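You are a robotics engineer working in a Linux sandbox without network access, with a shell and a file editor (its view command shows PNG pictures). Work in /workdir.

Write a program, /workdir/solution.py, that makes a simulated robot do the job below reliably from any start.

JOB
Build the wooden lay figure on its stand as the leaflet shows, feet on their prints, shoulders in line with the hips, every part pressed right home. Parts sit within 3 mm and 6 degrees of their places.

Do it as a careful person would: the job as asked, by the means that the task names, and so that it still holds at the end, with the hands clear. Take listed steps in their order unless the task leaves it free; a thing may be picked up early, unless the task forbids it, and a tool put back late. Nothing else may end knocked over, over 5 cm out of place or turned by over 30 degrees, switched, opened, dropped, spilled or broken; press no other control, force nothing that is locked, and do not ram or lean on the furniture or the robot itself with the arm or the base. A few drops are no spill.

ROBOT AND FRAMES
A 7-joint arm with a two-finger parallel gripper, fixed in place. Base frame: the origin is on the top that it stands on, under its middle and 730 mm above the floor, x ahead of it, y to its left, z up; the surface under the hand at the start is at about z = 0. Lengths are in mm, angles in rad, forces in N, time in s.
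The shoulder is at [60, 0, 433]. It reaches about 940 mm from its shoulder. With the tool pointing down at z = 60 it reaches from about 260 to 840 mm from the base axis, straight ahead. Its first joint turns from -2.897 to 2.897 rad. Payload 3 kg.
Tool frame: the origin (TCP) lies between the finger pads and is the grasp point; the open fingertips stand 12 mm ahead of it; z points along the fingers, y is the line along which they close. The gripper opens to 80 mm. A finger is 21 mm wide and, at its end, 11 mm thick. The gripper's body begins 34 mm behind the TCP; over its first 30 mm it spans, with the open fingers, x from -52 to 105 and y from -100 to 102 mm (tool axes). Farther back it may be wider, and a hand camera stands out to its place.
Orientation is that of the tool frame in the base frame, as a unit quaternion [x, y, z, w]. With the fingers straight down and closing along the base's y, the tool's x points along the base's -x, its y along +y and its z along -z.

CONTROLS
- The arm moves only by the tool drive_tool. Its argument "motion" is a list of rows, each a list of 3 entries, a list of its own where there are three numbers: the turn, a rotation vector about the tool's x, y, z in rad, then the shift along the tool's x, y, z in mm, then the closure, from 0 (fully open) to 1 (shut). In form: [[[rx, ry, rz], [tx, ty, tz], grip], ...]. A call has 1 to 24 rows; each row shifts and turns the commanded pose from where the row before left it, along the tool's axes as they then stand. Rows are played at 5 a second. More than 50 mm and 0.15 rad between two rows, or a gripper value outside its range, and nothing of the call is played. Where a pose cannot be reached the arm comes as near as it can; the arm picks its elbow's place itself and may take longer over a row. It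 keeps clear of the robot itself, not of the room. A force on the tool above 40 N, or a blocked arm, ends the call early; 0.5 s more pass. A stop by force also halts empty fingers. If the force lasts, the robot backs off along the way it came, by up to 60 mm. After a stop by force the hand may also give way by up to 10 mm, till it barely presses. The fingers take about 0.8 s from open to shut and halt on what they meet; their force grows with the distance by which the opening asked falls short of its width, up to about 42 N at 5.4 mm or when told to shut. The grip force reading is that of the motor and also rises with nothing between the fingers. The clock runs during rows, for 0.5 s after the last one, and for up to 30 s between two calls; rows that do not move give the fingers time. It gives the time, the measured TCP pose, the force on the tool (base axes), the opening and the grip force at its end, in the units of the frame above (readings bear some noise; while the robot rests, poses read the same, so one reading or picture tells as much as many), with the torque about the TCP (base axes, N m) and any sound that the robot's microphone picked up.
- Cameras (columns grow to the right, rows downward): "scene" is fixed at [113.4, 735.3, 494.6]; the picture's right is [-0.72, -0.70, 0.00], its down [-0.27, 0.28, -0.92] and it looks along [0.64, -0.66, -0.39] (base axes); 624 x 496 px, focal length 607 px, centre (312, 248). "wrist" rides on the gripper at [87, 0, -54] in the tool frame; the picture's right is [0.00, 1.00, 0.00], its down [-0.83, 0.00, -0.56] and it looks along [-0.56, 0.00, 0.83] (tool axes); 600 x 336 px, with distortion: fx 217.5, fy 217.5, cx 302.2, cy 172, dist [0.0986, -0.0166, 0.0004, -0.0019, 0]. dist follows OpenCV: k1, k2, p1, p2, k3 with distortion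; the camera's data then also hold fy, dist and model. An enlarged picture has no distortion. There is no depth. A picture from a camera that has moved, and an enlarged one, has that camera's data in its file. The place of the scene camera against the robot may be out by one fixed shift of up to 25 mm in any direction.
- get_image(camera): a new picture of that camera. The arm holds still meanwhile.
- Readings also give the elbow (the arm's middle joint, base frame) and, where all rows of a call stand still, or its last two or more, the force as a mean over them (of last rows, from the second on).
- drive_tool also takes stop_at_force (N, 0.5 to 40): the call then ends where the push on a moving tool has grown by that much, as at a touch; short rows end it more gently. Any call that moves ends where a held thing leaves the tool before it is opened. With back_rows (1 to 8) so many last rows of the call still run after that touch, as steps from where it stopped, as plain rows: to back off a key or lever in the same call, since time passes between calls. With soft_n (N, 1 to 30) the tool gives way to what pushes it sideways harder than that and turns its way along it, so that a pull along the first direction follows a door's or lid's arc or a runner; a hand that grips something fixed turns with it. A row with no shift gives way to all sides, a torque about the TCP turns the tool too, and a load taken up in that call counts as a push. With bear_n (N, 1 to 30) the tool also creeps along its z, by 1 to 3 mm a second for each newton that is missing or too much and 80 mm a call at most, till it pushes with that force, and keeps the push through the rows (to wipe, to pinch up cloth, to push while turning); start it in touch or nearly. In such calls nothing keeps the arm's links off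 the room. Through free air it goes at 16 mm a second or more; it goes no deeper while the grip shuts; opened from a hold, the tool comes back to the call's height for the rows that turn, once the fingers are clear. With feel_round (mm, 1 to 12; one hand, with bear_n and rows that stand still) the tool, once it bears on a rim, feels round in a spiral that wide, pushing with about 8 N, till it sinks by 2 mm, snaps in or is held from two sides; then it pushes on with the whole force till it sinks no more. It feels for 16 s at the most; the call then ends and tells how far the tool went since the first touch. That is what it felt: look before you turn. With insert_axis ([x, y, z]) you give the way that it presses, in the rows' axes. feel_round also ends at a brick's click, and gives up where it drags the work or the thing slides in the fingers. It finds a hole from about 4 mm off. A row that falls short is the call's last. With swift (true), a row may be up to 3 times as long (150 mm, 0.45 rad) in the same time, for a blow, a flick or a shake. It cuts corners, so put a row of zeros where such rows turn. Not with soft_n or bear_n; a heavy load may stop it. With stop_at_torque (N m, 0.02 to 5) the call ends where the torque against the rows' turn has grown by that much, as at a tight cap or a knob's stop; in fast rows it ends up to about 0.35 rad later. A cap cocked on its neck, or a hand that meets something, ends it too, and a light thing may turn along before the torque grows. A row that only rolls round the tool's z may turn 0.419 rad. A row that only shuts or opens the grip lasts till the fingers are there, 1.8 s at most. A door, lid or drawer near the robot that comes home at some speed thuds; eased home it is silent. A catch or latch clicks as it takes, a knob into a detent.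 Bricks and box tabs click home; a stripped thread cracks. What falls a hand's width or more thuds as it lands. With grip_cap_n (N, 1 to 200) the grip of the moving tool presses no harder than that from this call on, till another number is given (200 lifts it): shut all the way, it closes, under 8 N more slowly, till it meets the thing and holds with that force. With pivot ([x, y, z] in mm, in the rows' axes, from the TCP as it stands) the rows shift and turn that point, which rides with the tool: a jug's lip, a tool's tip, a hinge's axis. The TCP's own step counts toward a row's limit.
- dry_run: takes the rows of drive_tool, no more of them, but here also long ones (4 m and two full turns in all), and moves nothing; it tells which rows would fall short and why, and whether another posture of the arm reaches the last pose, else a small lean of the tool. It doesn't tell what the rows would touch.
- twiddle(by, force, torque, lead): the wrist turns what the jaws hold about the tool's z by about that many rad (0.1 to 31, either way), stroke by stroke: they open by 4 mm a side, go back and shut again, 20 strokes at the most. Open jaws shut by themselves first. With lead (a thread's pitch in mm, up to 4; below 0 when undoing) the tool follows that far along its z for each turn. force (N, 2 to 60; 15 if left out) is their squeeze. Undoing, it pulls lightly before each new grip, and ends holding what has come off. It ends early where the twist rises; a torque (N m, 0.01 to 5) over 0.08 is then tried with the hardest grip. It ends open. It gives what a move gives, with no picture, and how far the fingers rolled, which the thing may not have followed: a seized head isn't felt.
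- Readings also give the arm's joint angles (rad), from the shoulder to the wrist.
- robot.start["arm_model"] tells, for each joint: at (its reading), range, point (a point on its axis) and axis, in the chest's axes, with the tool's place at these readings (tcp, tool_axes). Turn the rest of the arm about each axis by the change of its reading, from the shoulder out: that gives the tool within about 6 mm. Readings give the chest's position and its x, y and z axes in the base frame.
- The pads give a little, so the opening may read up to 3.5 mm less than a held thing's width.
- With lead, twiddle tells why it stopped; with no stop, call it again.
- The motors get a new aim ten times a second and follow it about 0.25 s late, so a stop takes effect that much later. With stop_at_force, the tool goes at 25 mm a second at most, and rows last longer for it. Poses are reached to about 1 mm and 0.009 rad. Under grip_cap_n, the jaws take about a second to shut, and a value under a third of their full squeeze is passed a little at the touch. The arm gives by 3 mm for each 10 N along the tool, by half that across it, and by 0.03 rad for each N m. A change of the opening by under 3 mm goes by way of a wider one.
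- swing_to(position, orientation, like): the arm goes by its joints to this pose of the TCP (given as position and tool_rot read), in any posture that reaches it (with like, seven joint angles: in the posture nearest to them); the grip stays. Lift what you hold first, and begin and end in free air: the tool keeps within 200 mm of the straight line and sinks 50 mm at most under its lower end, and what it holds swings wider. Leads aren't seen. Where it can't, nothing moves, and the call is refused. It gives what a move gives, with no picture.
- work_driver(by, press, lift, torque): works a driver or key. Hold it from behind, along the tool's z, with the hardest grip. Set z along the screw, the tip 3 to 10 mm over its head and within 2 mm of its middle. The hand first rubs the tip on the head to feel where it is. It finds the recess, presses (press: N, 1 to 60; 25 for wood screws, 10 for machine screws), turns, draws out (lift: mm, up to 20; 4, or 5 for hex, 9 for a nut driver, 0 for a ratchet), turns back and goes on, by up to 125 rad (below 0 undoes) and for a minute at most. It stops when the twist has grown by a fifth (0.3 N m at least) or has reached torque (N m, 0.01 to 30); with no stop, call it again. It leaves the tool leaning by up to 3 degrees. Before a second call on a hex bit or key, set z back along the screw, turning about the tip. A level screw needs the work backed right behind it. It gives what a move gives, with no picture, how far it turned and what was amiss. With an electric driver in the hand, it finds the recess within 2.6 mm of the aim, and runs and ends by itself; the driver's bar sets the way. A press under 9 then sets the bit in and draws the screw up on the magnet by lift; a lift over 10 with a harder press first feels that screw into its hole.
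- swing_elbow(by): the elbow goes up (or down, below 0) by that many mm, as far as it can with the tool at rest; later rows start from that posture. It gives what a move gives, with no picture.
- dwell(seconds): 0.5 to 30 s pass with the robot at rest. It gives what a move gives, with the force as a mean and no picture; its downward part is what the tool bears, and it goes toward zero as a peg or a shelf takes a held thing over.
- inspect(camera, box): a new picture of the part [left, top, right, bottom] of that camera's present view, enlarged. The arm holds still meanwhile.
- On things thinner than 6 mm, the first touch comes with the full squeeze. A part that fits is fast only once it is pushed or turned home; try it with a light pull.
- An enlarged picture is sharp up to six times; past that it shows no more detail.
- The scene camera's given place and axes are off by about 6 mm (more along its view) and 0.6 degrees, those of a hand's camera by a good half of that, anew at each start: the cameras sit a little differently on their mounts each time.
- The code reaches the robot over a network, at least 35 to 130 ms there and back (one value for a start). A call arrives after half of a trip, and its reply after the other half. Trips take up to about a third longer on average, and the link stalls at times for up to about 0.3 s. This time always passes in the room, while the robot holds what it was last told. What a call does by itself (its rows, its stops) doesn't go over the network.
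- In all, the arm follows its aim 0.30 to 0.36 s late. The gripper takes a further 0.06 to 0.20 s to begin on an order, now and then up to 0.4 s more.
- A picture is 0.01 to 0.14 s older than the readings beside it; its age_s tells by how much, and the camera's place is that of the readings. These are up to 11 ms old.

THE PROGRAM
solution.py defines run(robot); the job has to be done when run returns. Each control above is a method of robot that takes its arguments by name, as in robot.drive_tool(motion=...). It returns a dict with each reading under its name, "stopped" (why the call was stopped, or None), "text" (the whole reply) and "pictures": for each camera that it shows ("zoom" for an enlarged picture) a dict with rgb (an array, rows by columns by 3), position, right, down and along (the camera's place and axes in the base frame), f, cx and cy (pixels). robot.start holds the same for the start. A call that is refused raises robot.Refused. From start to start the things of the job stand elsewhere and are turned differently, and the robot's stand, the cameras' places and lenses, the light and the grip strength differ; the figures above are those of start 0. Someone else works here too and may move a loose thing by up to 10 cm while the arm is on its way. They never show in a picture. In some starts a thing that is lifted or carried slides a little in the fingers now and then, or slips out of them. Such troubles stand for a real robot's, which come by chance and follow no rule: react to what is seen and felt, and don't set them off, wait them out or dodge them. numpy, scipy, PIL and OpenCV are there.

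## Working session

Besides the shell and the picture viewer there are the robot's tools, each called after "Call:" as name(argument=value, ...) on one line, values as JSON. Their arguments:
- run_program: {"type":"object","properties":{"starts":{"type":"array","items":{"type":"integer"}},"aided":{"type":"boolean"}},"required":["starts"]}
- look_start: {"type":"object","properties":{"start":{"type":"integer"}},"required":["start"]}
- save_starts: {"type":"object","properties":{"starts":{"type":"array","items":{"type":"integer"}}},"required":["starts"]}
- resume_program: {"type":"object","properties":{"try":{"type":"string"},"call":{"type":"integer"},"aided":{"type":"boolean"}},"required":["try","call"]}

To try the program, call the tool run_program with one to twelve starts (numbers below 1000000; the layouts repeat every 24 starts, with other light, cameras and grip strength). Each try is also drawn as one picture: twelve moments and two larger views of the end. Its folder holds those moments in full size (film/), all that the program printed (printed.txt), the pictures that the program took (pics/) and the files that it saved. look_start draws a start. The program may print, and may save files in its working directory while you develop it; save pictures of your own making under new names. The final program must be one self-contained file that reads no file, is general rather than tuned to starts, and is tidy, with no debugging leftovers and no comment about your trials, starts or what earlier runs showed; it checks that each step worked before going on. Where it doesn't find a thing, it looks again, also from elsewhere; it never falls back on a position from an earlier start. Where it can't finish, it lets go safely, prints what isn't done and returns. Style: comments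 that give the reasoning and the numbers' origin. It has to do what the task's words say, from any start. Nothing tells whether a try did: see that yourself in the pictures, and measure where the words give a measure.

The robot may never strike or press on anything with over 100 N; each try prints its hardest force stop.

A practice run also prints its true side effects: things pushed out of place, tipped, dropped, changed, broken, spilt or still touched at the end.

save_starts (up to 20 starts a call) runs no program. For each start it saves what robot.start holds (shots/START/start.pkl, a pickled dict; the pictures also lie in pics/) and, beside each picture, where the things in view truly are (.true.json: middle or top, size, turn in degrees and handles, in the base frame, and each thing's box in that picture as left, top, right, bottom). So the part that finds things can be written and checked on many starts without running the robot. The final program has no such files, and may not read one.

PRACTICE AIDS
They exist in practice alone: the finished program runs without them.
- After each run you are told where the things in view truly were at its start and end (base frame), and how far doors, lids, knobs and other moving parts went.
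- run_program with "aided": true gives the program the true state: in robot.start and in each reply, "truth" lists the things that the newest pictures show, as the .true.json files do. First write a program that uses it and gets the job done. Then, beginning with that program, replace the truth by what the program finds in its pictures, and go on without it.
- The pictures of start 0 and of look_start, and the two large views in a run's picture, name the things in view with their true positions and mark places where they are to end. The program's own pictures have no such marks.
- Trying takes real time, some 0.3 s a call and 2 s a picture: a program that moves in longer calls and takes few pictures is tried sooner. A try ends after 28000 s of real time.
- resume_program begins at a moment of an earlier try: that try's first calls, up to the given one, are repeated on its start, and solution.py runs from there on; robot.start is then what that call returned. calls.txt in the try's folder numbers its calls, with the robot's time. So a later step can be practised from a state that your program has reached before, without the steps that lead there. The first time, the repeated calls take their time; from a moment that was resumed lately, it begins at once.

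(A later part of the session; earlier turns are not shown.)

```bash
cd /workdir && cat src/d_robot.py src/e_space.py
```

```text
# ---------------------------------------------------------------------------
# The robot: its kinematics, its moves and its cameras.
# ---------------------------------------------------------------------------
DOWN = pose(np.diag([-1.0, 1.0, -1.0]))  # fingers down, closing along y
FULLY_OPEN = 80.0
GIVE = 0.35  # mm for each N, of the arm and the figure together
TOUCH = 8.0  # N: well above the readings' noise, and too little to shift the mat


class Trouble(Exception):
    """A step did not work out; whoever catches this has to look again."""


class Kinematics:
    """The arm model of robot.start, for many postures at once."""

    def __init__(self, start):
        model, chest = start["arm_model"], pose(np.transpose(start["chest axes"]), start["chest position"])
        self.zero = np.array(model["at"])
        # The model is good to about 6 mm, so a little of each end of a joint's range is left unused.
        self.low, self.high = (np.array(model["range"]) + [0.05, -0.05]).T
        self.points = apply(chest, model["point"])
        self.axes = unit(np.array(model["axis"]) @ chest[:3, :3].T)
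        self.crosses = np.cross(np.eye(3), self.axes[:, None])
        self.tool = chest @ pose(np.transpose(model["tool_axes"]), model["tcp"])

    def forward(self, q):
        """For each posture: the tool's pose, a point on each joint's axis, and those axes."""
        moved, points, axes = np.tile(np.eye(4), (len(q), 1, 1)), [], []
        for point, axis, cross, angle in zip(self.points, self.axes, self.crosses, (q - self.zero).T[..., None, None]):
            rot = moved[:, :3, :3]
            points.append(rot @ point + moved[:, :3, 3])
            axes.append(rot @ axis)
            moved[:, :3, :3] = rot @ (np.eye(3) + np.sin(angle) * cross + (1 - np.cos(angle)) * (cross @ cross))
            moved[:, :3, 3] = points[-1] - moved[:, :3, :3] @ point
        return moved @ self.tool, np.stack(points, 1), np.stack(axes, 1)

    def guess(self, goals, twist):
        """Elbow up and facing the wrist, the last joint taking up the tool's heading."""
        wrist = goals[:, :3, 3] - 200 * goals[:, :3, 2] - self.points[0]
        facing = np.arctan2(wrist[:, 1], wrist[:, 0])
        roll = facing - np.arctan2(goals[:, 1, 0] + goals[:, 0, 1], goals[:, 0, 0] - goals[:, 1, 1]) + np.pi - twist
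        middle = (self.low[6] + self.high[6]) / 2
        q = np.tile([0, 0.4, 0, 1.9, 0, 0.9, 0], (len(goals), 1)) + np.outer(twist != 0, [0, 0, 0, 0.8, 0, -0.7, 0])
        q[:, 0], q[:, 4], q[:, 6] = facing, twist, (roll - middle + np.pi) % (2 * np.pi) - np.pi + middle
        return q

    def solve(self, goals, seed=None, twist=0.0):
        """Postures for the tool poses, and the strain of each: 0 is easy, 1 is awkward, inf is out of reach.

        They lie near the `seed` posture or, without one, have the forearm rolled by about `twist`.
        """
        goals = np.reshape(goals, (-1, 4, 4))
        twist = np.broadcast_to(twist, len(goals))
        q = self.guess(goals, twist) if seed is None else np.tile(seed, (len(goals), 1))
        for round_ in range(32):
            tools, points, axes = self.forward(q)
            # Lengths are counted in units of 300 mm, about a link, to weigh as much as angles.
            miss = np.c_[(goals - tools)[:, :3, 3] / 300, rotvec(goals[:, :3, :3] @ tools[:, :3, :3].swapaxes(1, 2))]
            rates = np.concatenate([np.cross(axes, tools[:, None, :3, 3] - points) / 300, axes], 2)
            agility = rates.swapaxes(1, 2) @ rates
            if seed is not None and abs(miss).max() < 1e-4:
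                break
            urge = (rates @ miss[..., None])[..., 0]
            rates = rates * ~((q <= self.low) & (urge < 0) | (q >= self.high) & (urge > 0))[..., None]
            # The spare joint keeps the elbow up and the forearm as asked; the last rounds only close the gap.
            wish = np.zeros_like(q)
            if seed is None and round_ < 20:
                wish[:, 2], wish[:, 4] = -0.3 * q[:, 2] * (twist == 0), 0.1 * (twist - q[:, 4])
            rest = miss - (wish[:, None] @ rates)[:, 0]
            damped = rates.swapaxes(1, 2) @ rates + 1e-3 * np.eye(6)
            change = wish + (rates @ np.linalg.solve(damped, rest[..., None]))[..., 0]
            q = np.clip(q + change * np.minimum(1, 0.35 / (abs(change).max(1, keepdims=True) + 1e-9)),
                        self.low, self.high)
        agility = np.sqrt(np.maximum(np.linalg.eigvalsh(agility)[:, 0], 0))
        to_limit = np.minimum(q - self.low, self.high - q).min(1)
        strain = np.clip(1 - agility / 0.3, 0, 1) + 0.7 * np.clip(1 - to_limit / 0.3, 0, 1) + 0.3 * abs(q[:, 2])
        return q, np.where((norm(miss) < 0.003) & (agility > 0.06), strain, np.inf)


def camera_pose(picture):
    u, _, v = np.linalg.svd(np.c_[picture["right"], picture["down"], picture["along"]])
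    return pose(u @ v, picture["position"])


class Robot:
    """The controls, with the latest readings and what is known of the cameras' true places."""

    def __init__(self, controls):
        self.controls, self.lenses = controls, controls.start["pictures"]
        self.kinematics = Kinematics(controls.start)
        self.closure, self.latched = 0.0, 0  # the latter counts the joints' snaps, less their pops
        self.read(controls.start)
        self.given_mount = inv(self.tool) @ camera_pose(self.lenses["wrist"])
        self.mount = self.given_mount
        self.scene_eye = camera_pose(self.lenses["scene"])

    def read(self, reply):
        self.tool = pose(Rotation.from_quat(reply["tool_rot"]).as_matrix(), reply["position"])
        self.q, self.opening = np.array(reply["joint angles"]), reply["grip_width"]
        self.force, self.stopped = np.array(reply["force"]), reply["stopped"]
        self.listen(reply)

    def listen(self, reply):
        sounds = " ".join(line for line in reply["text"].splitlines() if line.startswith("heard"))
        self.latched += sounds.count("snap") - sounds.count("pop")

    def rows_to(self, goal, pace):
        """Rows for a straight move of at most `pace` mm a row. They count from the measured pose."""
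        way, spin = (goal - self.tool)[:3, 3], rotvec(inv(self.tool) @ goal)
        count = int(max(norm(way) / pace, norm(spin) / 0.1)) + 1
        return [[(spin / count).tolist(), (way / count @ (self.tool @ turn(spin * i / count))[:3, :3]).tolist(),
                 self.closure] for i in range(count)]

    def play(self, rows, **options):
        """Play the rows; True if they ran to their end."""
        for first in range(0, len(rows), 24):
            self.read(self.controls.drive_tool(motion=rows[first:first + 24], **options))
            if self.stopped:
                return False
        return True

    def pause(self, count=1):
        return [[[0, 0, 0], [0, 0, 0], self.closure]] * count

    def drive(self, goal, pace=20.0, **options):
        return self.play(self.rows_to(goal, pace) + self.pause(), **options)

    def feel_to(self, goal, pace=5.0):
        """A straight move among things, which stops at a touch."""
        if not self.drive(goal, pace, stop_at_force=TOUCH):
            raise Trouble(f"a move was stopped ({self.stopped})")

    def settle(self, goal, point, within=0.35):
        """A move ends up to 1 mm off. The readings show that, so shift by what a point of the tool still lacks."""
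        for _ in range(4):
            left = apply(goal, point) - apply(self.tool, point)
            if norm(left) < within:
                break
            self.feel_to(shift(*left) @ self.tool)

    def bear(self, push):
        """One step toward a downward push of that many N, giving way to what pushes from the side."""
        way = GIVE * self.force * [0.4, 0.4, 1] - [0, 0, GIVE * push]
        self.drive(shift(*np.maximum(way, -2.2)) @ self.tool, 1.2)

    def open_to(self, width):
        closure = float(np.clip(1 - width / FULLY_OPEN, 0, 1))
        if closure != self.closure:
            self.closure = closure
            self.play(self.pause(3))

    def swing(self, goal, q, origin=None):
        origin = self.q if origin is None else origin
        try:
            self.read(self.controls.swing_to(position=goal[:3, 3].tolist(), like=q.tolist(),
                                             orientation=Rotation.from_matrix(goal[:3, :3]).as_quat().tolist()))
        except self.controls.Refused as refusal:
            if abs(q - origin).max() > 0.3:  # a long arc strays too far from its chord, but its halves don't
                self.swing_joints((origin + q) / 2, origin)
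                self.swing(goal, q, (origin + q) / 2)
            elif self.drive(goal) and norm((goal - self.tool)[:3, 3]) > 5:  # a short one is as good as straight
                raise Trouble(f"the arm refused a swing ({refusal})") from refusal
        if self.stopped:
            raise Trouble(f"a swing was stopped ({self.stopped})")

    def swing_joints(self, q, origin=None):
        self.swing(self.kinematics.forward(q[None])[0][0], q, origin)

    def glide(self, q):
        """Go the way of a swing, but at 100 mm a second, so that a part that slips out isn't flung away."""
        postures = np.linspace(self.q, q, 400)
        tools = self.kinematics.forward(postures)[0]
        steps = inv(tools[:-1]) @ tools[1:]
        run = np.cumsum(np.maximum(norm(steps[:, :3, 3]) / 20, norm(rotvec(steps)) / 0.1))
        marks = np.r_[0, np.searchsorted(run, np.arange(1, run[-1])), len(run)]
        for first in range(0, len(marks) - 1, 16):
            leg = marks[first:first + 17]
            rows = [[rotvec(m).tolist(), m[:3, 3].tolist(), self.closure] for m in inv(tools[leg[:-1]]) @ tools[leg[1:]]]
            if not self.play(rows):
                raise Trouble(f"a carry was stopped ({self.stopped})")
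            if abs(self.q - postures[leg[-1]]).max() > 0.2:  # in rows the arm picks its elbow's place itself
                self.swing_joints(postures[leg[-1]])

    def eye(self, camera):
        return self.tool @ self.mount if camera == "wrist" else self.scene_eye

    def look(self, point=None, half=0.0, camera="wrist"):
        """A picture of `half` mm above and below a point or, without one, of all that the camera sees."""
        lens = self.lenses[camera]
        size = np.array(np.shape(lens["rgb"])[1::-1])
        middle, extent = size / 2, size / 2
        if point is not None:
            local = apply(inv(self.eye(camera)), point)
            flat = local[:2] / max(local[2], 1)
            k1, k2 = lens.get("dist", (0, 0))[:2]
            spread = min(flat @ flat, 2.5)  # that of the wrist picture's corners
            middle = lens["f"] * flat * (1 + k1 * spread + k2 * spread ** 2) + [lens["cx"], lens["cy"]]
            extent = extent * np.clip(half * lens["f"] / max(local[2], 1) / extent[1], 1 / 6, 1)
            middle = np.clip(middle, extent, size - extent)
        corners = np.round(np.r_[middle - extent, middle + extent]).astype(int).tolist()
        reply = self.controls.inspect(camera=camera, box=corners)
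        self.listen(reply)
        picture = reply["pictures"]["zoom"]
        if camera == "wrist":
            # The camera's axes come with more digits than the tool's.
            self.tool = pose((camera_pose(picture) @ inv(self.given_mount))[:3, :3], self.tool[:3, 3])
        return View(camera, picture, self.eye(camera), self.tool, self.opening)


# ---------------------------------------------------------------------------
# Keeping clear of things.
# ---------------------------------------------------------------------------
FAR = 30.0   # clearances are not told apart beyond this
ROOMY = 14.0  # enough for a swing, which may stray some mm from the posture asked for
TIGHT = 2.5  # the least for a straight move: a part's place and the hand's are each good to about 1 mm
LINK = 66.0  # the radius of the arm's links, with half the spacing of the points that they are checked against
LEVERS = np.array([900, 900, 500, 600, 330, 330, 130])  # mm that the hand moves at most for a radian of each joint
CRUISE = TABLE_LEVEL + 100  # swings pass over the tallest loose part (82 mm), in case one has been moved


def box_gaps(x, y, z, boxes):
    """The distance of each point from the nearest of the boxes; 0 inside."""
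    squares = 0
    for along, (low, high) in zip((x, y, z), boxes.T.astype(np.float32)):
        squares = squares + np.maximum(np.maximum(low[:, None] - along, along - high[:, None]), 0) ** 2
    return np.sqrt(squares.min(0))


def gaps_to_hand(x, y, z, opening):
    """For points in the tool frame."""
    gaps = np.minimum(box_gaps(x, abs(y) - np.float32(opening / 2), z, FINGER_BOXES), box_gaps(x, y, z, BULK_BOXES))
    for (_, middle, back), radius in zip(BULK_CENTRES.tolist(), BULK_RADII.tolist()):
        gaps = np.minimum(gaps, np.sqrt(x * x + (y - middle) ** 2 + (z - back) ** 2) - radius)
    return gaps


@cache
def hand_corners(opening):
    """The hand's outermost points, and how far it reaches round each."""
    finger = FINGER_BOXES + [0, opening / 2, 0]
    corners = np.concatenate([grid(*corners.T) for corners in (*finger, *finger * [1, -1, 1], *BULK_BOXES)])
    return np.r_[corners, BULK_CENTRES], np.r_[np.zeros(len(corners)), BULK_RADII]


def on_mat(points, margin=0.0):
    """For points in the bench's frame."""
    within = (points[..., :2] > MAT_LOW - margin) & (points[..., :2] < MAT_HIGH + margin)
    return within[..., 0] & within[..., 1]


class Space:
    """What the robot has to keep clear of: the table, the mat and clouds of points, each with a margin."""

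    def __init__(self, kinematics, bench, clouds):
        self.kinematics, self.to_bench = kinematics, inv(bench)
        points = np.concatenate([points for points, _ in clouds])
        self.columns = np.ascontiguousarray(points.T, np.float32)
        self.margins = np.concatenate([np.full(len(points), margin) for points, margin in clouds])
        self.tree = cKDTree(points)

    def plus(self, points):
        """The same with one more obstacle for the hand, too small to matter to the arm."""
        more = copy(self)
        more.columns = np.hstack([self.columns, np.float32(points.T)])
        more.margins = np.r_[self.margins, np.zeros(len(points))]
        return more

    def height(self, points):
        local = apply(self.to_bench, points)
        return local[..., 2] - np.where(on_mat(local, 1), MAT_LEVEL, TABLE_LEVEL)

    def hand_gap(self, tool, opening):
        back = inv(tool).astype(np.float32)
        x, y, z = back[:3, :3] @ self.columns + back[:3, 3:]
        # All of the hand lies within 120 mm of the tool's axis, and near the fingertips within 70 mm.
        girth = np.where(z < 0, np.float32(120 + FAR), np.float32(70 + FAR))
        near = np.flatnonzero((z < 13 + FAR) & (x * x + y * y < girth * girth))
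        gaps = gaps_to_hand(x[near], y[near], z[near], opening) - self.margins[near]
        corners, radii = hand_corners(opening)
        # Brushing the table does no harm, so it may come nearer than other things.
        return min(gaps.min(initial=FAR), (self.height(apply(tool, corners)) - radii).min() + 1.5)

    def load_gap(self, tool, load):
        """`load` is the skin of a held part in the tool frame."""
        points = apply(tool, load)
        gaps, k = self.tree.query(points, distance_upper_bound=FAR)
        return min((gaps - self.margins[np.minimum(k, len(self.margins) - 1)]).min(), self.height(points).min(), FAR)

    def link_gaps(self, q):
        """The room round the forearm and the wrist, which are taken as balls of LINK mm."""
        _, points, axes = self.kinematics.forward(q)
        shoulder, elbow, wrist, last = points[:, [1, 3, 4, 6]].swapaxes(0, 1)
        last = last + axes[:, 6] * ((wrist - last) * axes[:, 6]).sum(1, keepdims=True)
        balls = [wrist + share * (elbow - wrist) for share in (0, 0.15, 0.3, 0.45, 0.6, 0.8, 1)]
        balls += [b + side * 65 * axes[:, 5] for b in balls[:3] for side in (-1, 1)] + [last, (wrist + last) / 2]
        balls = np.stack(balls, 1)
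        gaps, k = self.tree.query(balls, eps=0.03, distance_upper_bound=LINK + 2 * FAR)
        gaps = np.minimum(gaps - np.r_[self.margins, 0][k], self.height(balls)).min(1) - LINK
        # The robot won't fold its wrist nearer than this to its shoulder, a bar of 170 mm along the second axis.
        for point, least in ((wrist, 150), (wrist + 91 * axes[:, 5], 136), (last - 30 * axes[:, 6], 119)):
            along = np.clip(((point - shoulder) * axes[:, 1]).sum(1, keepdims=True), -85, 85)
            gaps = np.minimum(gaps, norm(point - shoulder - along * axes[:, 1]) - least)
        return np.minimum(gaps, FAR)

    def gap(self, tool, opening, load=None):
        return min(self.hand_gap(tool, opening), FAR if load is None else self.load_gap(tool, load))

    def in_the_open(self, tool, opening, load=None, slack=0.0):
        lowest = min((apply(self.to_bench @ tool, points)[:, 2] - radii).min()
                     for points, radii in [hand_corners(opening)] + ([] if load is None else [(load, 0)]))
        return lowest > CRUISE - slack and self.gap(tool, opening, load) > ROOMY + 2 - slack

    def way_out(self, tool, q, opening, load=None, first=None):
        """The end (pose, posture) of a straight move from a tight place into the open, or None."""
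        back = -tool[:3, 2]
        ways = [back, EZ, back + EZ] + [np.r_[np.cos(a), np.sin(a), up] for up in (3.5, 1.7, 0.7) for a in circle(8)]
        least = min(self.gap(tool, opening, load) - 0.5, 4)
        for way in unit(np.array(ways if first is None else [first] + ways)):
            distance = 3
            while distance < 240:
                end = shift(*way * distance) @ tool
                gap = self.gap(end, opening, load)
                if gap < least:
                    break
                if distance > 25 and gap > ROOMY and self.in_the_open(end, opening, load):
                    postures, strain = self.kinematics.solve([shift(*way * distance / 2) @ tool, end], q)
                    if (np.isfinite(strain).all() and abs(postures - q).max() < 0.9
                            and (self.link_gaps(postures) > [4, ROOMY]).all()):
                        return end, postures[1]
                    break
                distance += np.clip(gap - least, min(distance, 7), 15)
        return None

    def can_swing(self, a, b, opening, load, ends, rooms):
        """The arm keeps to the way less well between its ends, so there it needs more room than it has at those."""
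        postures = np.linspace(a, b, int(abs(b - a) @ LEVERS / 12) + 2)  # checked every 12 mm
        least = np.minimum((rooms + 0.08 * abs(postures[:, None] - ends) @ LEVERS).min(1), FAR - 2)
        if (self.link_gaps(postures) < np.minimum(least, rooms.min())).any():
            return False
        tools = self.kinematics.forward(postures)[0]
        if tools[:, 2, 3].min() < tools[[0, -1], 2, 3].min() - 15:
            return False  # it would sag toward the parts
        order = np.argsort(np.arange(len(tools)) % 5, kind="stable")  # a coarse pass first finds most faults
        return all(self.gap(tools[k], opening, load) >= least[k] for k in order)

    def route(self, start, end, opening, load=None):
        """Postures to swing through from one to another, as low as is clear; None if there is no way."""
        ends = np.array([start, end])
        tools = self.kinematics.forward(ends)[0]
        rooms = np.min([[self.gap(tool, opening, load) for tool in tools], self.link_gaps(ends), [ROOMY] * 2], 0) - 2
        known = {}

        def clear(a, b):
            key = a.tobytes() + b.tobytes()
            if key not in known:
                known[key] = self.can_swing(a, b, opening, load, ends, rooms)
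            return known[key]

        def lifted(k, level):
            goal = shift(0, 0, max(level - tools[k, 2, 3], 0)) @ tools[k]
            change = self.kinematics.solve(goal, ends[k])[0][0] - ends[k]  # the nearest posture will do,
            return ends[k] + change / max(1, abs(change[[0, 2]]).max() / 0.4)  # but not one with the elbow flung out

        if clear(start, end):
            return [end]
        levels = np.arange(tools[:, 2, 3].min() + 45, 520, 45)
        for level in levels:
            up, over = lifted(0, level), lifted(1, level)
            for stops in ([up], [over], [up, over]):
                if all(map(clear, [start] + stops, stops + [end])):
                    return stops + [end]
        # Beside or under something: try detours through postures near the two ends, and high between them.
        chance = np.random.default_rng(0)
        firsts, lasts = [], []
        for _ in range(40):
            for found, home in ((firsts, start), (lasts, end)):
                q = home + chance.normal([0, -0.25, 0, 0, 0, 0, 0], [0.3, 0.25, 0.1, 0.35, 0.3, 0.3, 0.5])
                q = np.clip(q, self.kinematics.low, self.kinematics.high)
                if clear(home, q):
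                    found.append(q)
            for a, b in [(a, b) for a in firsts[-4:] for b in lasts[-4:]]:
                high = (a + b) / 2 - [0, 0.3, 0, 0.2, 0, 0, 0]
                for stops in ([a, b], [a, high, b]):
                    if all(map(clear, stops, stops[1:])):
                        return stops + [end]
        return None
```

```bash
cd /workdir && cat src/i_plan.py src/b_shapes.py
```

```text
# ---------------------------------------------------------------------------
# Choosing a grip with which a part can be both taken and put in its place.
# ---------------------------------------------------------------------------
def holds(kind):
    """Where a part has two opposite faces for the pads: (pose with y along the closing line, width, cost)."""
    if kind == "arm":
        found = [(shift(*SHOULDER) @ turn(a * EZ) @ DOWN, 17.6, 0) for a in circle(2)]
        # Farther from the peg, a slight turn in the fingers moves it more.
        for a, b, share, width, cost in ((SHOULDER, ELBOW, 0.4, 15.2, 0.4), (SHOULDER, ELBOW, 0.6, 14.2, 0.6),
                                         (ELBOW, WRIST, 0.38, 12.9, 1.5)):
            along = shift(*a + share * (b - a)) @ swing(EZ, b - a)
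            found += [(along @ turn(c * EZ), width, cost) for c in circle(12)]
        return found
    # The widest ring near the top (height, width, spin, cost), so that the squeeze has no slope to act on.
    rings = {"foot": [(16.4, 15.1, a, 0) for a in circle(12)], "shin": [(40, 18, 0, 0)], "thigh": [(50, 22.8, 0, 0)],
             "pelvis": [(10, 32.8, 0, 0), (8, 52.2, np.pi / 2, 1)], "waist": [(8.5, 25.8, 0, 0)],
             "chest": [(27, 33.8, 0, 0), (39, 54.5, np.pi / 2, 1)], "neck": [(11, 13.4, 0, 0)],
             "head": [(20, 25.3, 0, 0)]}[kind]
    if kind != "head":  # the pin is a last resort: a short slide and the part is gone
        rings += [(HEIGHT[kind] + 5, 5, a, 1.5) for a in circle(12)[:{"foot": 12, "pelvis": 6, "chest": 6}.get(kind, 1)]]
    return [(shift(0, 0, z) @ turn(a * EZ) @ DOWN, width, cost) for z, width, a, cost in rings]


# Where on the pad the part is touched (x, z, cost): the nearer to its border, the sooner it is lost.
CONTACTS = sorted(((x, z, (x / 7) ** 2 + ((z - GROOVE) / 7) ** 2) for x in (0, -3, 3, -6, 6)
                   for z in (GROOVE, 5, 7, 8.5, 10, 11)), key=lambda contact: contact[2])


def outward(kind, pose_):
    """The way to leave by: an upright arm moves aside as it rises, so that its hand stays clear."""
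    return EZ + pose_[:3, 0] if kind == "arm" and pose_[2, 2] > 0.9 else EZ


class Stop:
    """Where the hand holds a part at rest, with its ways in and out when empty and when laden."""

    def __init__(self, place, tool, lift, opening, empty, laden, cost):
        self.place, self.tool, self.lift, self.opening = place, tool, lift, opening
        self.empty, self.laden, self.cost = empty, laden, cost


class Site:
    """The poses that a part has, or may be given, at one end of a move; each with a cost."""

    def __init__(self, world, part, places, costs=0.0, lift=5.0):
        self.kind, self.shape, self.places, self.lift = part.kind, part.shape, np.array(places), lift
        self.costs, self.shunned = np.broadcast_to(costs, len(places)), np.reshape(world.shunned, (-1, 4, 4))
        self.space, self.kinematics = world.space(without=[part]), world.robot.kinematics

    def leaning(self, grip):
        """The cost of each place with that grip, from the tool's attitude alone: best upright, with level pads."""
        tools = self.places @ grip
        down, askew = -tools[:, 2, 2], abs(tools[:, 2, 1])
        sane = (down > -0.2) & (askew < 0.55) & (self.space.height(tools[:, :3, 3] - 180 * tools[:, :3, 2]) > 60)
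        return np.where(sane, self.costs + 1.2 * (1 - down) + 2 * askew, np.inf)

    def reach(self, grip, width):
        """Postures and costs for each place; inf where the arm can't get or the hand plainly has no room."""
        tools, costs = self.places @ grip, self.leaning(grip)
        for k in np.flatnonzero(costs < np.inf):
            tried = (norm((self.shunned - tools[k])[:, :3, 3]) < 25) & (norm(rotvec(inv(self.shunned) @ tools[k])) < 0.3)
            costs[k] += 2.5 * tried.sum() if self.space.hand_gap(tools[k] @ shift(0, 0, -16), width + 8) > 0 else np.inf
        postures, strains = np.zeros((len(tools), 7)), np.full(len(tools), np.inf)
        far = norm(tools[:, :3, 3] - self.kinematics.points[0]) > 900
        tools[far] = tools[far] @ shift(0, 0, -10)  # at the end of the arm's reach, the fingertips may just do
        near_base = norm((tools[:, :3, 3] - 200 * tools[:, :3, 2] - self.kinematics.points[0])[:, :2]) < 270
        # Close to the base, a rolled forearm puts the wrist beside the tool instead of between it and the column.
        for twists, allowed in (([0], True), ([-2.4, -1.2, 1.2, 2.4], near_base)):
            left = np.repeat(np.flatnonzero((costs < np.inf) & (strains == np.inf) & allowed), len(twists))
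            if len(left):
                q, strain = self.kinematics.solve(tools[left], twist=np.resize(twists, len(left)))
                room = self.space.link_gaps(q)
                strain += np.where(room > 2, 0.5 * (len(twists) > 1) + np.maximum(1 - room / 20, 0), np.inf)
                order = np.argsort(-strain)  # the best is written last
                postures[left[order]], strains[left[order]] = q[order], strain[order]
        return postures, costs + strains

    def stop(self, grip, width, reach=None, limit=np.inf):
        """The cheapest clear way to hold the part here with that grip, if there is one that costs under `limit`."""
        best, load, (postures, costs) = None, apply(inv(grip), self.shape.sparse_skin), reach or self.reach(grip, width)
        for k in np.argsort(costs):
            tool, lifted = self.places[k] @ grip, shift(0, 0, self.lift) @ self.places[k] @ grip
            if costs[k] >= limit:
                break
            for opening, price in ((min(width + 16, FULLY_OPEN), 0), (width + 8, 0.4)):
                gap = min(self.space.hand_gap(tool, opening), self.space.hand_gap(tool, width))
                cost = costs[k] + price + 1.5 * max(0, 1 - gap / 8) ** 2
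                if gap < TIGHT or cost >= limit:
                    continue
                (q,), (strain,) = self.kinematics.solve(tool, postures[k])
                if strain == np.inf or self.space.hand_gap(lifted, width) < TIGHT:
                    break
                laden = self.space.way_out(lifted, q, width, load, outward(self.kind, self.places[k]))
                empty = laden and self.space.plus(apply(self.places[k], self.shape.skin)).way_out(tool, q, opening)
                if empty:
                    best, limit = Stop(self.places[k], tool, self.lift, opening, empty, laden, cost), cost - 0.1
                    break
        return best


class Move:
    """The cheapest grip for taking a part from one site to another; `cost` is inf if none is under `limit`."""

    TILTS = np.radians([0, *np.outer([12, 24, 35, 45, 57, 70, 90, 105, 120], [1, -1]).ravel()])
    # In a corner the fingers may have to come askew; closing, they turn the light part to suit them.
    SKEWS = [(np.eye(4), 0.0)] + [(turn(np.radians(angle) * axis), 1.5 + angle / 15)
                                  for angle in (14, 28, 42) for axis in (EX, -EX, EZ, -EZ)]

    def __init__(self, part, source, target, limit):
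        self.part, self.cost, self.limit = part, np.inf, limit
        queue, ticket = [], itertools.count()
        for (hold, width, cost), tilt in itertools.product(holds(part.kind), self.TILTS):
            final = hold @ turn(tilt * EY)
            leaving = target.leaning(final).min()
            for skew, price in self.SKEWS if leaving < np.inf else []:
                first = hold @ skew @ turn(tilt * EY)
                # Askew, the part spans more of a pad's 20 mm.
                wide = (width + 20 * np.sqrt(1 - min(skew[1, 1], 1) ** 2)) / skew[1, 1]
                queue.append((cost + price + source.leaning(first).min() + leaving, next(ticket),
                              (first, final, wide, width, cost + price), None))
        # Best first: a grip is looked at more closely only while it may still beat the best one so far.
        heapq.heapify(queue)
        reaches = {}
        while queue and queue[0][0] < self.limit:
            _, _, option, detail = heapq.heappop(queue)
            first, final, wide, width, cost = option
            if detail:
                self.consider(source, target, *option, *detail)
            elif wide < FULLY_OPEN - 8 and (taking := source.reach(first, wide))[1].min() < np.inf:
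                if final.tobytes() not in reaches:
                    reaches[final.tobytes()] = target.reach(final, width)
                leaving = reaches[final.tobytes()]
                for x, z, price in CONTACTS:
                    heapq.heappush(queue, (cost + price + taking[1].min() + leaving[1].min(), next(ticket), option,
                                           (np.array([x, 0, z]), price, taking, leaving)))

    def consider(self, source, target, first, final, wide, width, cost, contact, price, taking, leaving):
        first, final, cost = first @ shift(*-contact), final @ shift(*-contact), cost + price
        # The rest of the part has to stay 0.8 mm clear of the fingers, but for a bulge of 0.5 mm beside the touch.
        if gaps_to_hand(*apply(inv(final), self.part.shape.skin).T, width + 2.6).min() < 0.8:
            return
        take = source.stop(first, wide, taking, self.limit - cost - leaving[1].min())
        leave = take and target.stop(final, width, leaving, self.limit - cost - take.cost)
        if leave:
            self.first, self.final, self.width, self.contact, self.take, self.leave = first, final, width, contact, take, leave
            self.cost = cost + take.cost + leave.cost
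            self.limit = self.cost - 0.25  # a slightly better one isn't worth the search


def source_of(world, part):
    racked = part.kind == "arm" and apply(inv(world.bench), part.pose[:3, 3])[2] > RACK_TOP[2, 3] - 10
    return Site(world, part, part.twins(24), lift=PEG_LENGTH + 5 if racked else 5)


def hover_height(kind):
    """With its bore or peg 4 mm clear of the figure."""
    return (PEG_LENGTH if kind == "arm" else PIN_LENGTH) + 4


def homes_of(world, part):
    places = np.concatenate([Part(part.kind, world.stand @ home).twins(24) for home in world.due()[1]])
    return Site(world, part, places, lift=hover_height(part.kind))


def restings(kind):
    """How a part may be left on the mat: (attitude, height above the mat, cost)."""
    if kind == "arm":
        # One that lies on its edge can't be turned to suit the figure. Let go of at a slant, it topples onto its back.
        return [(lie, 0, 0) for lie in lies(kind)[:2]] + [
            (turn(slant * EX) @ lie, 8, 0.5) for lie in lies(kind)[2:] for slant in (-0.4, 0.4)]
    # So low down the hand has no room to turn a foot by a full quarter, but from 25 degrees it topples onto its sole.
    slants = [(turn(0.44 * axis), 0, 0.5) for axis in (EY, -EY, -EX) if kind == "foot"]
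    return [(np.eye(4), 0, 0)] + slants + [(twin, 0, 2) for lie in lies(kind)[1:] for twin in Part(kind, lie).twins(2)]


def parking_for(world, part):
    """Free spots on the mat within easy reach: upright if that can be done, else lying."""
    spots = apply(world.bench, grid(*map(np.arange, MAT_LOW + 45, MAT_HIGH - 40, (15, 15)), [MAT_LEVEL]))
    space = world.space(without=[part])
    tall = cKDTree(space.columns.T[space.columns[2] > spots[0, 2] + 5, :2])
    room = np.minimum(tall.query(spots[:, :2])[0], 110)
    # The arm is nimblest about 500 mm out, and the hand needs 150 mm from the figure to lean any way.
    worth = room - 0.3 * abs(norm(spots[:, :2]) - 500) - np.maximum(170 - norm(spots - world.stand[:3, 3]), 0)
    worth[norm(spots - part.middle()) < 40] -= 100  # its present place has been found wanting
    worth[room < part.shape.radius + 8] = -np.inf
    places, costs = [], []
    for rank in range(2):
        spot = spots[np.argmax(worth)]
        worth[norm(spots - spot) < 70] -= 100
        for attitude, height, cost in restings(part.kind):
            lowest = apply(attitude, part.shape.corners)[:, 2].min()
            resting = shift(*-apply(attitude, part.shape.centre)[:2], height - lowest) @ attitude
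            places += [shift(*spot) @ turn(a * EZ) @ resting for a in circle(8)]
            costs += [0.4 * rank + cost] * 8
    return Site(world, part, places, costs)


def homing(world, part, limit):
    return Move(part, source_of(world, part), homes_of(world, part), limit)


def parking(world, part, limit):
    return Move(part, source_of(world, part), parking_for(world, part), limit)


def after(world, move):
    """The world as it will be once the part is parked, and that part."""
    later, parked = copy(world), Part(move.part.kind, move.leave.place)
    later.loose = [parked if part is move.part else part for part in world.loose]
    return later, parked


# ---------------------------------------------------------------------------
# The kit. Sizes were measured in enlarged pictures of the parts. Each part's
# origin is the mouth of its bore (an arm's: the root of its peg), z is up as
# it sits in the figure, y is the figure's front.
# ---------------------------------------------------------------------------
PIN_LENGTH = 10.0
PEG_LENGTH = 15.8
LEG_X = 14.4       # the stand's pins and the pelvis' bores, to either side of the middle
SHOULDER_X = 17.9  # the slots in the chest and in the rack, likewise
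MAT_THICKNESS = 8.0
STAND_HEIGHT = 20.0


def pin(z, x=0.0):
    return lathe([(0, 2.47), (7.5, 2.47), (9, 2.03), (PIN_LENGTH, 1.2)], STEEL, shift(x, 0, z))


def oblong(a, b):
    return np.array([(-a, -b), (a, -b), (a, b), (-a, b)])


def bore(x=0.0):
    return lathe([(-0.05, 2.8), (0, 2.8)], MARK, shift(x, 0, 0))


def slots(z):
    return [prism(oblong(4.2, 2.3), z, z + 0.05, MARK, shift(s * SHOULDER_X, 0, 0)) for s in (-1, 1)]


def limb(a, b, profile):
    """A turned piece from a to b; the profile's heights are shares of that length."""
    span = np.subtract(b, a)
    return lathe([(row[0] * norm(span), *row[1:]) for row in profile], LIGHT, shift(*a) @ swing(EZ, span))


def toe(sections):
    """The front of a foot, from rows of (y, half width, underside, top)."""
    a = circle(SIDES)
    return np.array([np.c_[w * np.sin(a), np.full(SIDES, y), (high + low + (high - low) * np.cos(a)) / 2]
                     for y, w, low, high in sections]), LIGHT


def footprint(x):
    a = np.linspace(0, np.pi, 11)
    end = 9.62 * np.c_[np.cos(a), np.sin(a)]
    return prism(np.r_[end + [x, 18.92], [x, -2.58] - end], 0, 0.05, LIGHT)


SHOULDER, ELBOW, WRIST, FINGERS = np.array([(19.4, 0, -2.0), (40.8, 0, -42.9), (22.9, 0, -75.6), (14.7, 0, -95.0)])
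SHAPES = {name: Shape(lofts) for name, lofts in {
    "foot": [lathe([(0, 8.05), (10.8, 8.05), (13, 6.45)], LIGHT),
             lathe([(13, 5.4), (16.4, 7.55), (20, 6.35)], LIGHT), pin(20), bore(),
             toe([(6, 6, 0.3, 11), (12, 7.95, 0.2, 10.1), (18, 8.15, 0.2, 8.3), (23, 7.5, 0.2, 6.6),
                  (27, 5, 0.5, 4.3), (28, 2.7, 0.8, 3.1)])],
    "shin": [lathe([(0, 6.5), (12, 6.8), (24, 7.9), (36, 9.05), (44, 8.85), (52, 8.1), (56, 7)], LIGHT),
             pin(56), bore()],
    "thigh": [lathe([(0, 6), (2.5, 7.35), (6, 8.1), (9.5, 7.8), (12, 6.75)], DARK), pin(64), bore(),
              lathe([(12, 7.45), (24, 9.2), (36, 10.3), (48, 11.4), (56, 11.15), (61, 9.8), (64, 7.8)], LIGHT)],
    "pelvis": [lathe([(0, 24.6, 13.4), (1.5, 26, 15.2), (10, 26.1, 16.4), (19, 22.5, 15), (26.5, 18.5, 13.2),
                      (28, 16.5, 12.3)], LIGHT), pin(28), bore(-LEG_X), bore(LEG_X)],
    "waist": [lathe([(0, 9.45), (4, 12.1), (8.5, 12.9), (13, 12.15), (17, 9.5)], DARK), pin(17), bore()],
    "chest": [lathe([(0, 15, 11), (1.5, 16.2, 12.8), (10, 19, 14.4), (23, 24, 16.9), (32, 26.7, 16.6),
                     (42, 27.4, 13.7), (44, 25.8, 12)], LIGHT), pin(44), bore(), *slots(44)],
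    "neck": [lathe([(0, 7.4), (3, 7.25), (8, 6.6), (13, 6.7), (16, 6.5)], DARK), pin(16), bore()],
    "head": [lathe([(0, 5.85), (3, 8.2), (8, 10.2), (14, 11.85), (20, 12.65), (25, 11.85), (29, 10), (32, 6.85),
                    (34, 2)], LIGHT), bore()],
    "arm": [ball(SHOULDER, 8.8, DARK), ball(ELBOW, 6.55, DARK), ball(WRIST, 4.6, DARK),
            limb(SHOULDER, ELBOW, [(0.1, 5.85), (0.35, 7.7), (0.6, 7), (0.92, 5.9)]),
            limb(ELBOW, WRIST, [(0.08, 5.3), (0.35, 6.5), (0.6, 5.65), (0.94, 4.2)]),
            limb(WRIST, FINGERS, [(0.15, 3.6, 3.6), (0.45, 3.7, 4.5), (1, 2.5, 2.5)]),
            box((-4.6, -3.35, 0), (12, 3.35, 3.7)),
            (np.array([np.c_[oblong(a, b), [z] * 4] for z, a, b in
                       ((-PEG_LENGTH, 2.8, 1.0), (-13.4, 3.85, 2), (0, 3.85, 2))]), STEEL)],
}.items()}
HEIGHT = {"foot": 20, "shin": 56, "thigh": 64, "pelvis": 28, "waist": 17, "chest": 44, "neck": 16, "head": 34}
LOOKALIKES = {"foot": 1, "arm": 1, "pelvis": 2, "chest": 2}  # how often in a turn these look the same; the rest are round


def leaflet_steps():
    """The leaflet's steps 2 to 10: each a kind of part and its places on the stand."""
    z = 0
    for kind in ("foot", "shin", "thigh", "pelvis", "waist", "chest", "arm", "neck", "head"):
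        if kind == "arm":
            yield kind, [shift(0, 0, z) @ turn(a * EZ) @ shift(SHOULDER_X, 0, 0) for a in circle(2)]
        else:
            yield kind, [shift(x, 0, z) for x in ((-LEG_X, LEG_X) if kind in ("foot", "shin", "thigh") else (0,))]
            z += HEIGHT[kind]


STEPS = list(leaflet_steps())

# The mat with its studs and the rack for the arms is one piece, the bench. The stand sits loose in its middle; the
# origin of both is the middle of the stand's top.
MAT_LEVEL = -STAND_HEIGHT
TABLE_LEVEL = MAT_LEVEL - MAT_THICKNESS
MAT_LOW, MAT_HIGH = np.array([-310, -160]), np.array([310, 180])
RACK_TOP = shift(-190, -85, MAT_LEVEL + 109.3)
RACK_SLOTS = [RACK_TOP @ turn(a * EZ) @ shift(SHOULDER_X, 0, 0) for a in (0, np.pi)]
PRINTS = Shape([footprint(-LEG_X), footprint(LEG_X), pin(0, -LEG_X), pin(0, LEG_X)])
DISC = Shape([lathe([(MAT_LEVEL, 60), (-6, 60), (0, 54)], DARK)], gap=1.5)
MAT = Shape([box((*MAT_LOW, TABLE_LEVEL), (*MAT_HIGH, MAT_LEVEL))], gap=4)
MAT_RIM = MAT.points[MAT.points[:, 2] == MAT_LEVEL]
RACK = Shape([box(low, high, where=RACK_TOP) for low, high in (
    ((-26.2, -8, -19), (26.2, 8, 0)), ((-8, -7.5, -104.3), (8, 7.5, -19)), ((-25, -15, -109.3), (25, 15, -104.3)))],
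    gap=1.2)
STUDS = Shape([lathe([(0, 2.2), (7, 2.2)], STEEL, shift(x, y, MAT_LEVEL))
               for x, y in (*itertools.product((140, 225), (105, 20, -70)), (75, -110), (-225, 30))])

# The leaflet leans back by 30 degrees; its origin is the middle of its lower edge. Its two darkest drawings
# (middle x and z, half width and height) serve as landmarks.
LEAFLET_LEAN = turn([np.radians(30), 0, 0])
DRAWINGS = [(-150, 45, 35, 35), (150, 218, 45, 20)]
LEAFLET = Shape([box((-210, -2, 0), (210, 0, 304), where=LEAFLET_LEAN)] + [
    lathe([(0, a, b), (0.05, a, b)], MARK, LEAFLET_LEAN @ shift(x, 0, z) @ swing(EZ, EY))
    for x, z, a, b in DRAWINGS], gap=4)

# The robot's own foot plate with the drum under it, and its column and post, in the base frame.
PLATE = Shape([box((-205, -131, 65), (147, 213, 100)), lathe([(0, 125), (65, 125)], STEEL)], gap=3)
COLUMNS = Shape([lathe([(100, 73, 93), (150, 70, 70), (240, 60, 60), (400, 60, 60)], STEEL, shift(60, 0, 0)),
                 lathe([(100, 27), (850, 27)], STEEL, shift(-165, 180, 0))], gap=5)

# ---------------------------------------------------------------------------
# The hand, in the tool frame, measured in the scene camera's pictures.
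# ---------------------------------------------------------------------------
GROOVE = 2.5  # where the two V grooves of a pad cross, along z
HALF_TURN = turn([0, 0, np.pi])
# Boxes (low corner, high corner). A finger is given for y > 0, with its pad's face at y = 0.
FINGER_BOXES = np.array([((-9.8, 0, -7.5), (9.8, 15, 9.5)),     # the pad
                         ((-7, 0, 9.5), (7, 15, 12.3)),         # its tip, between the cut corners
                         ((-10.5, 6.5, -14), (10.5, 21, -7.5)),  # the slant
                         ((-11, 10, -36), (11, 26, -14))])
PALM_BOXES = np.array([((-21, -101, -105), (21, 103, -33)),     # the body
                       ((-53, -18, -87), (-21, 18, -45)),       # the plug opposite the camera
                       ((72, -15, -88), (110, 15, -48)),        # the camera
                       ((21, -8, -98), (80, 8, -66)),           # its rod
                       ((-34, -95, -145), (34, 103, -105)),     # buttons and cable of the last link
                       ((-46, -46, -250), (46, 46, -96))])      # the last link
FINGER = Shape([box(*b) for b in FINGER_BOXES + [[-0.3], [0.3]]], gap=4)
PALM = Shape([box(*b) for b in PALM_BOXES], gap=20)
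# The body touches things sooner than it looks; its bulk was measured by feel, as a box and three balls.
BULK_BOXES = np.r_[[((-33, -101, -105), (33, 103, -33))], PALM_BOXES[1:]]
BULK_CENTRES, BULK_RADII = np.array([(0, 56, -79), (0, -56, -84), (0, 0, -112)]), np.array([55.5, 54, 57])


def hand_blockers(view):
    """The parts of the hand that may hide things in a view, each with its pose."""
    fingers = [(FINGER, view.tool @ side @ shift(0, view.opening / 2, 0)) for side in (np.eye(4), HALF_TURN)]
    return fingers + ([] if view.name == "wrist" else [(PALM, view.tool)])
```

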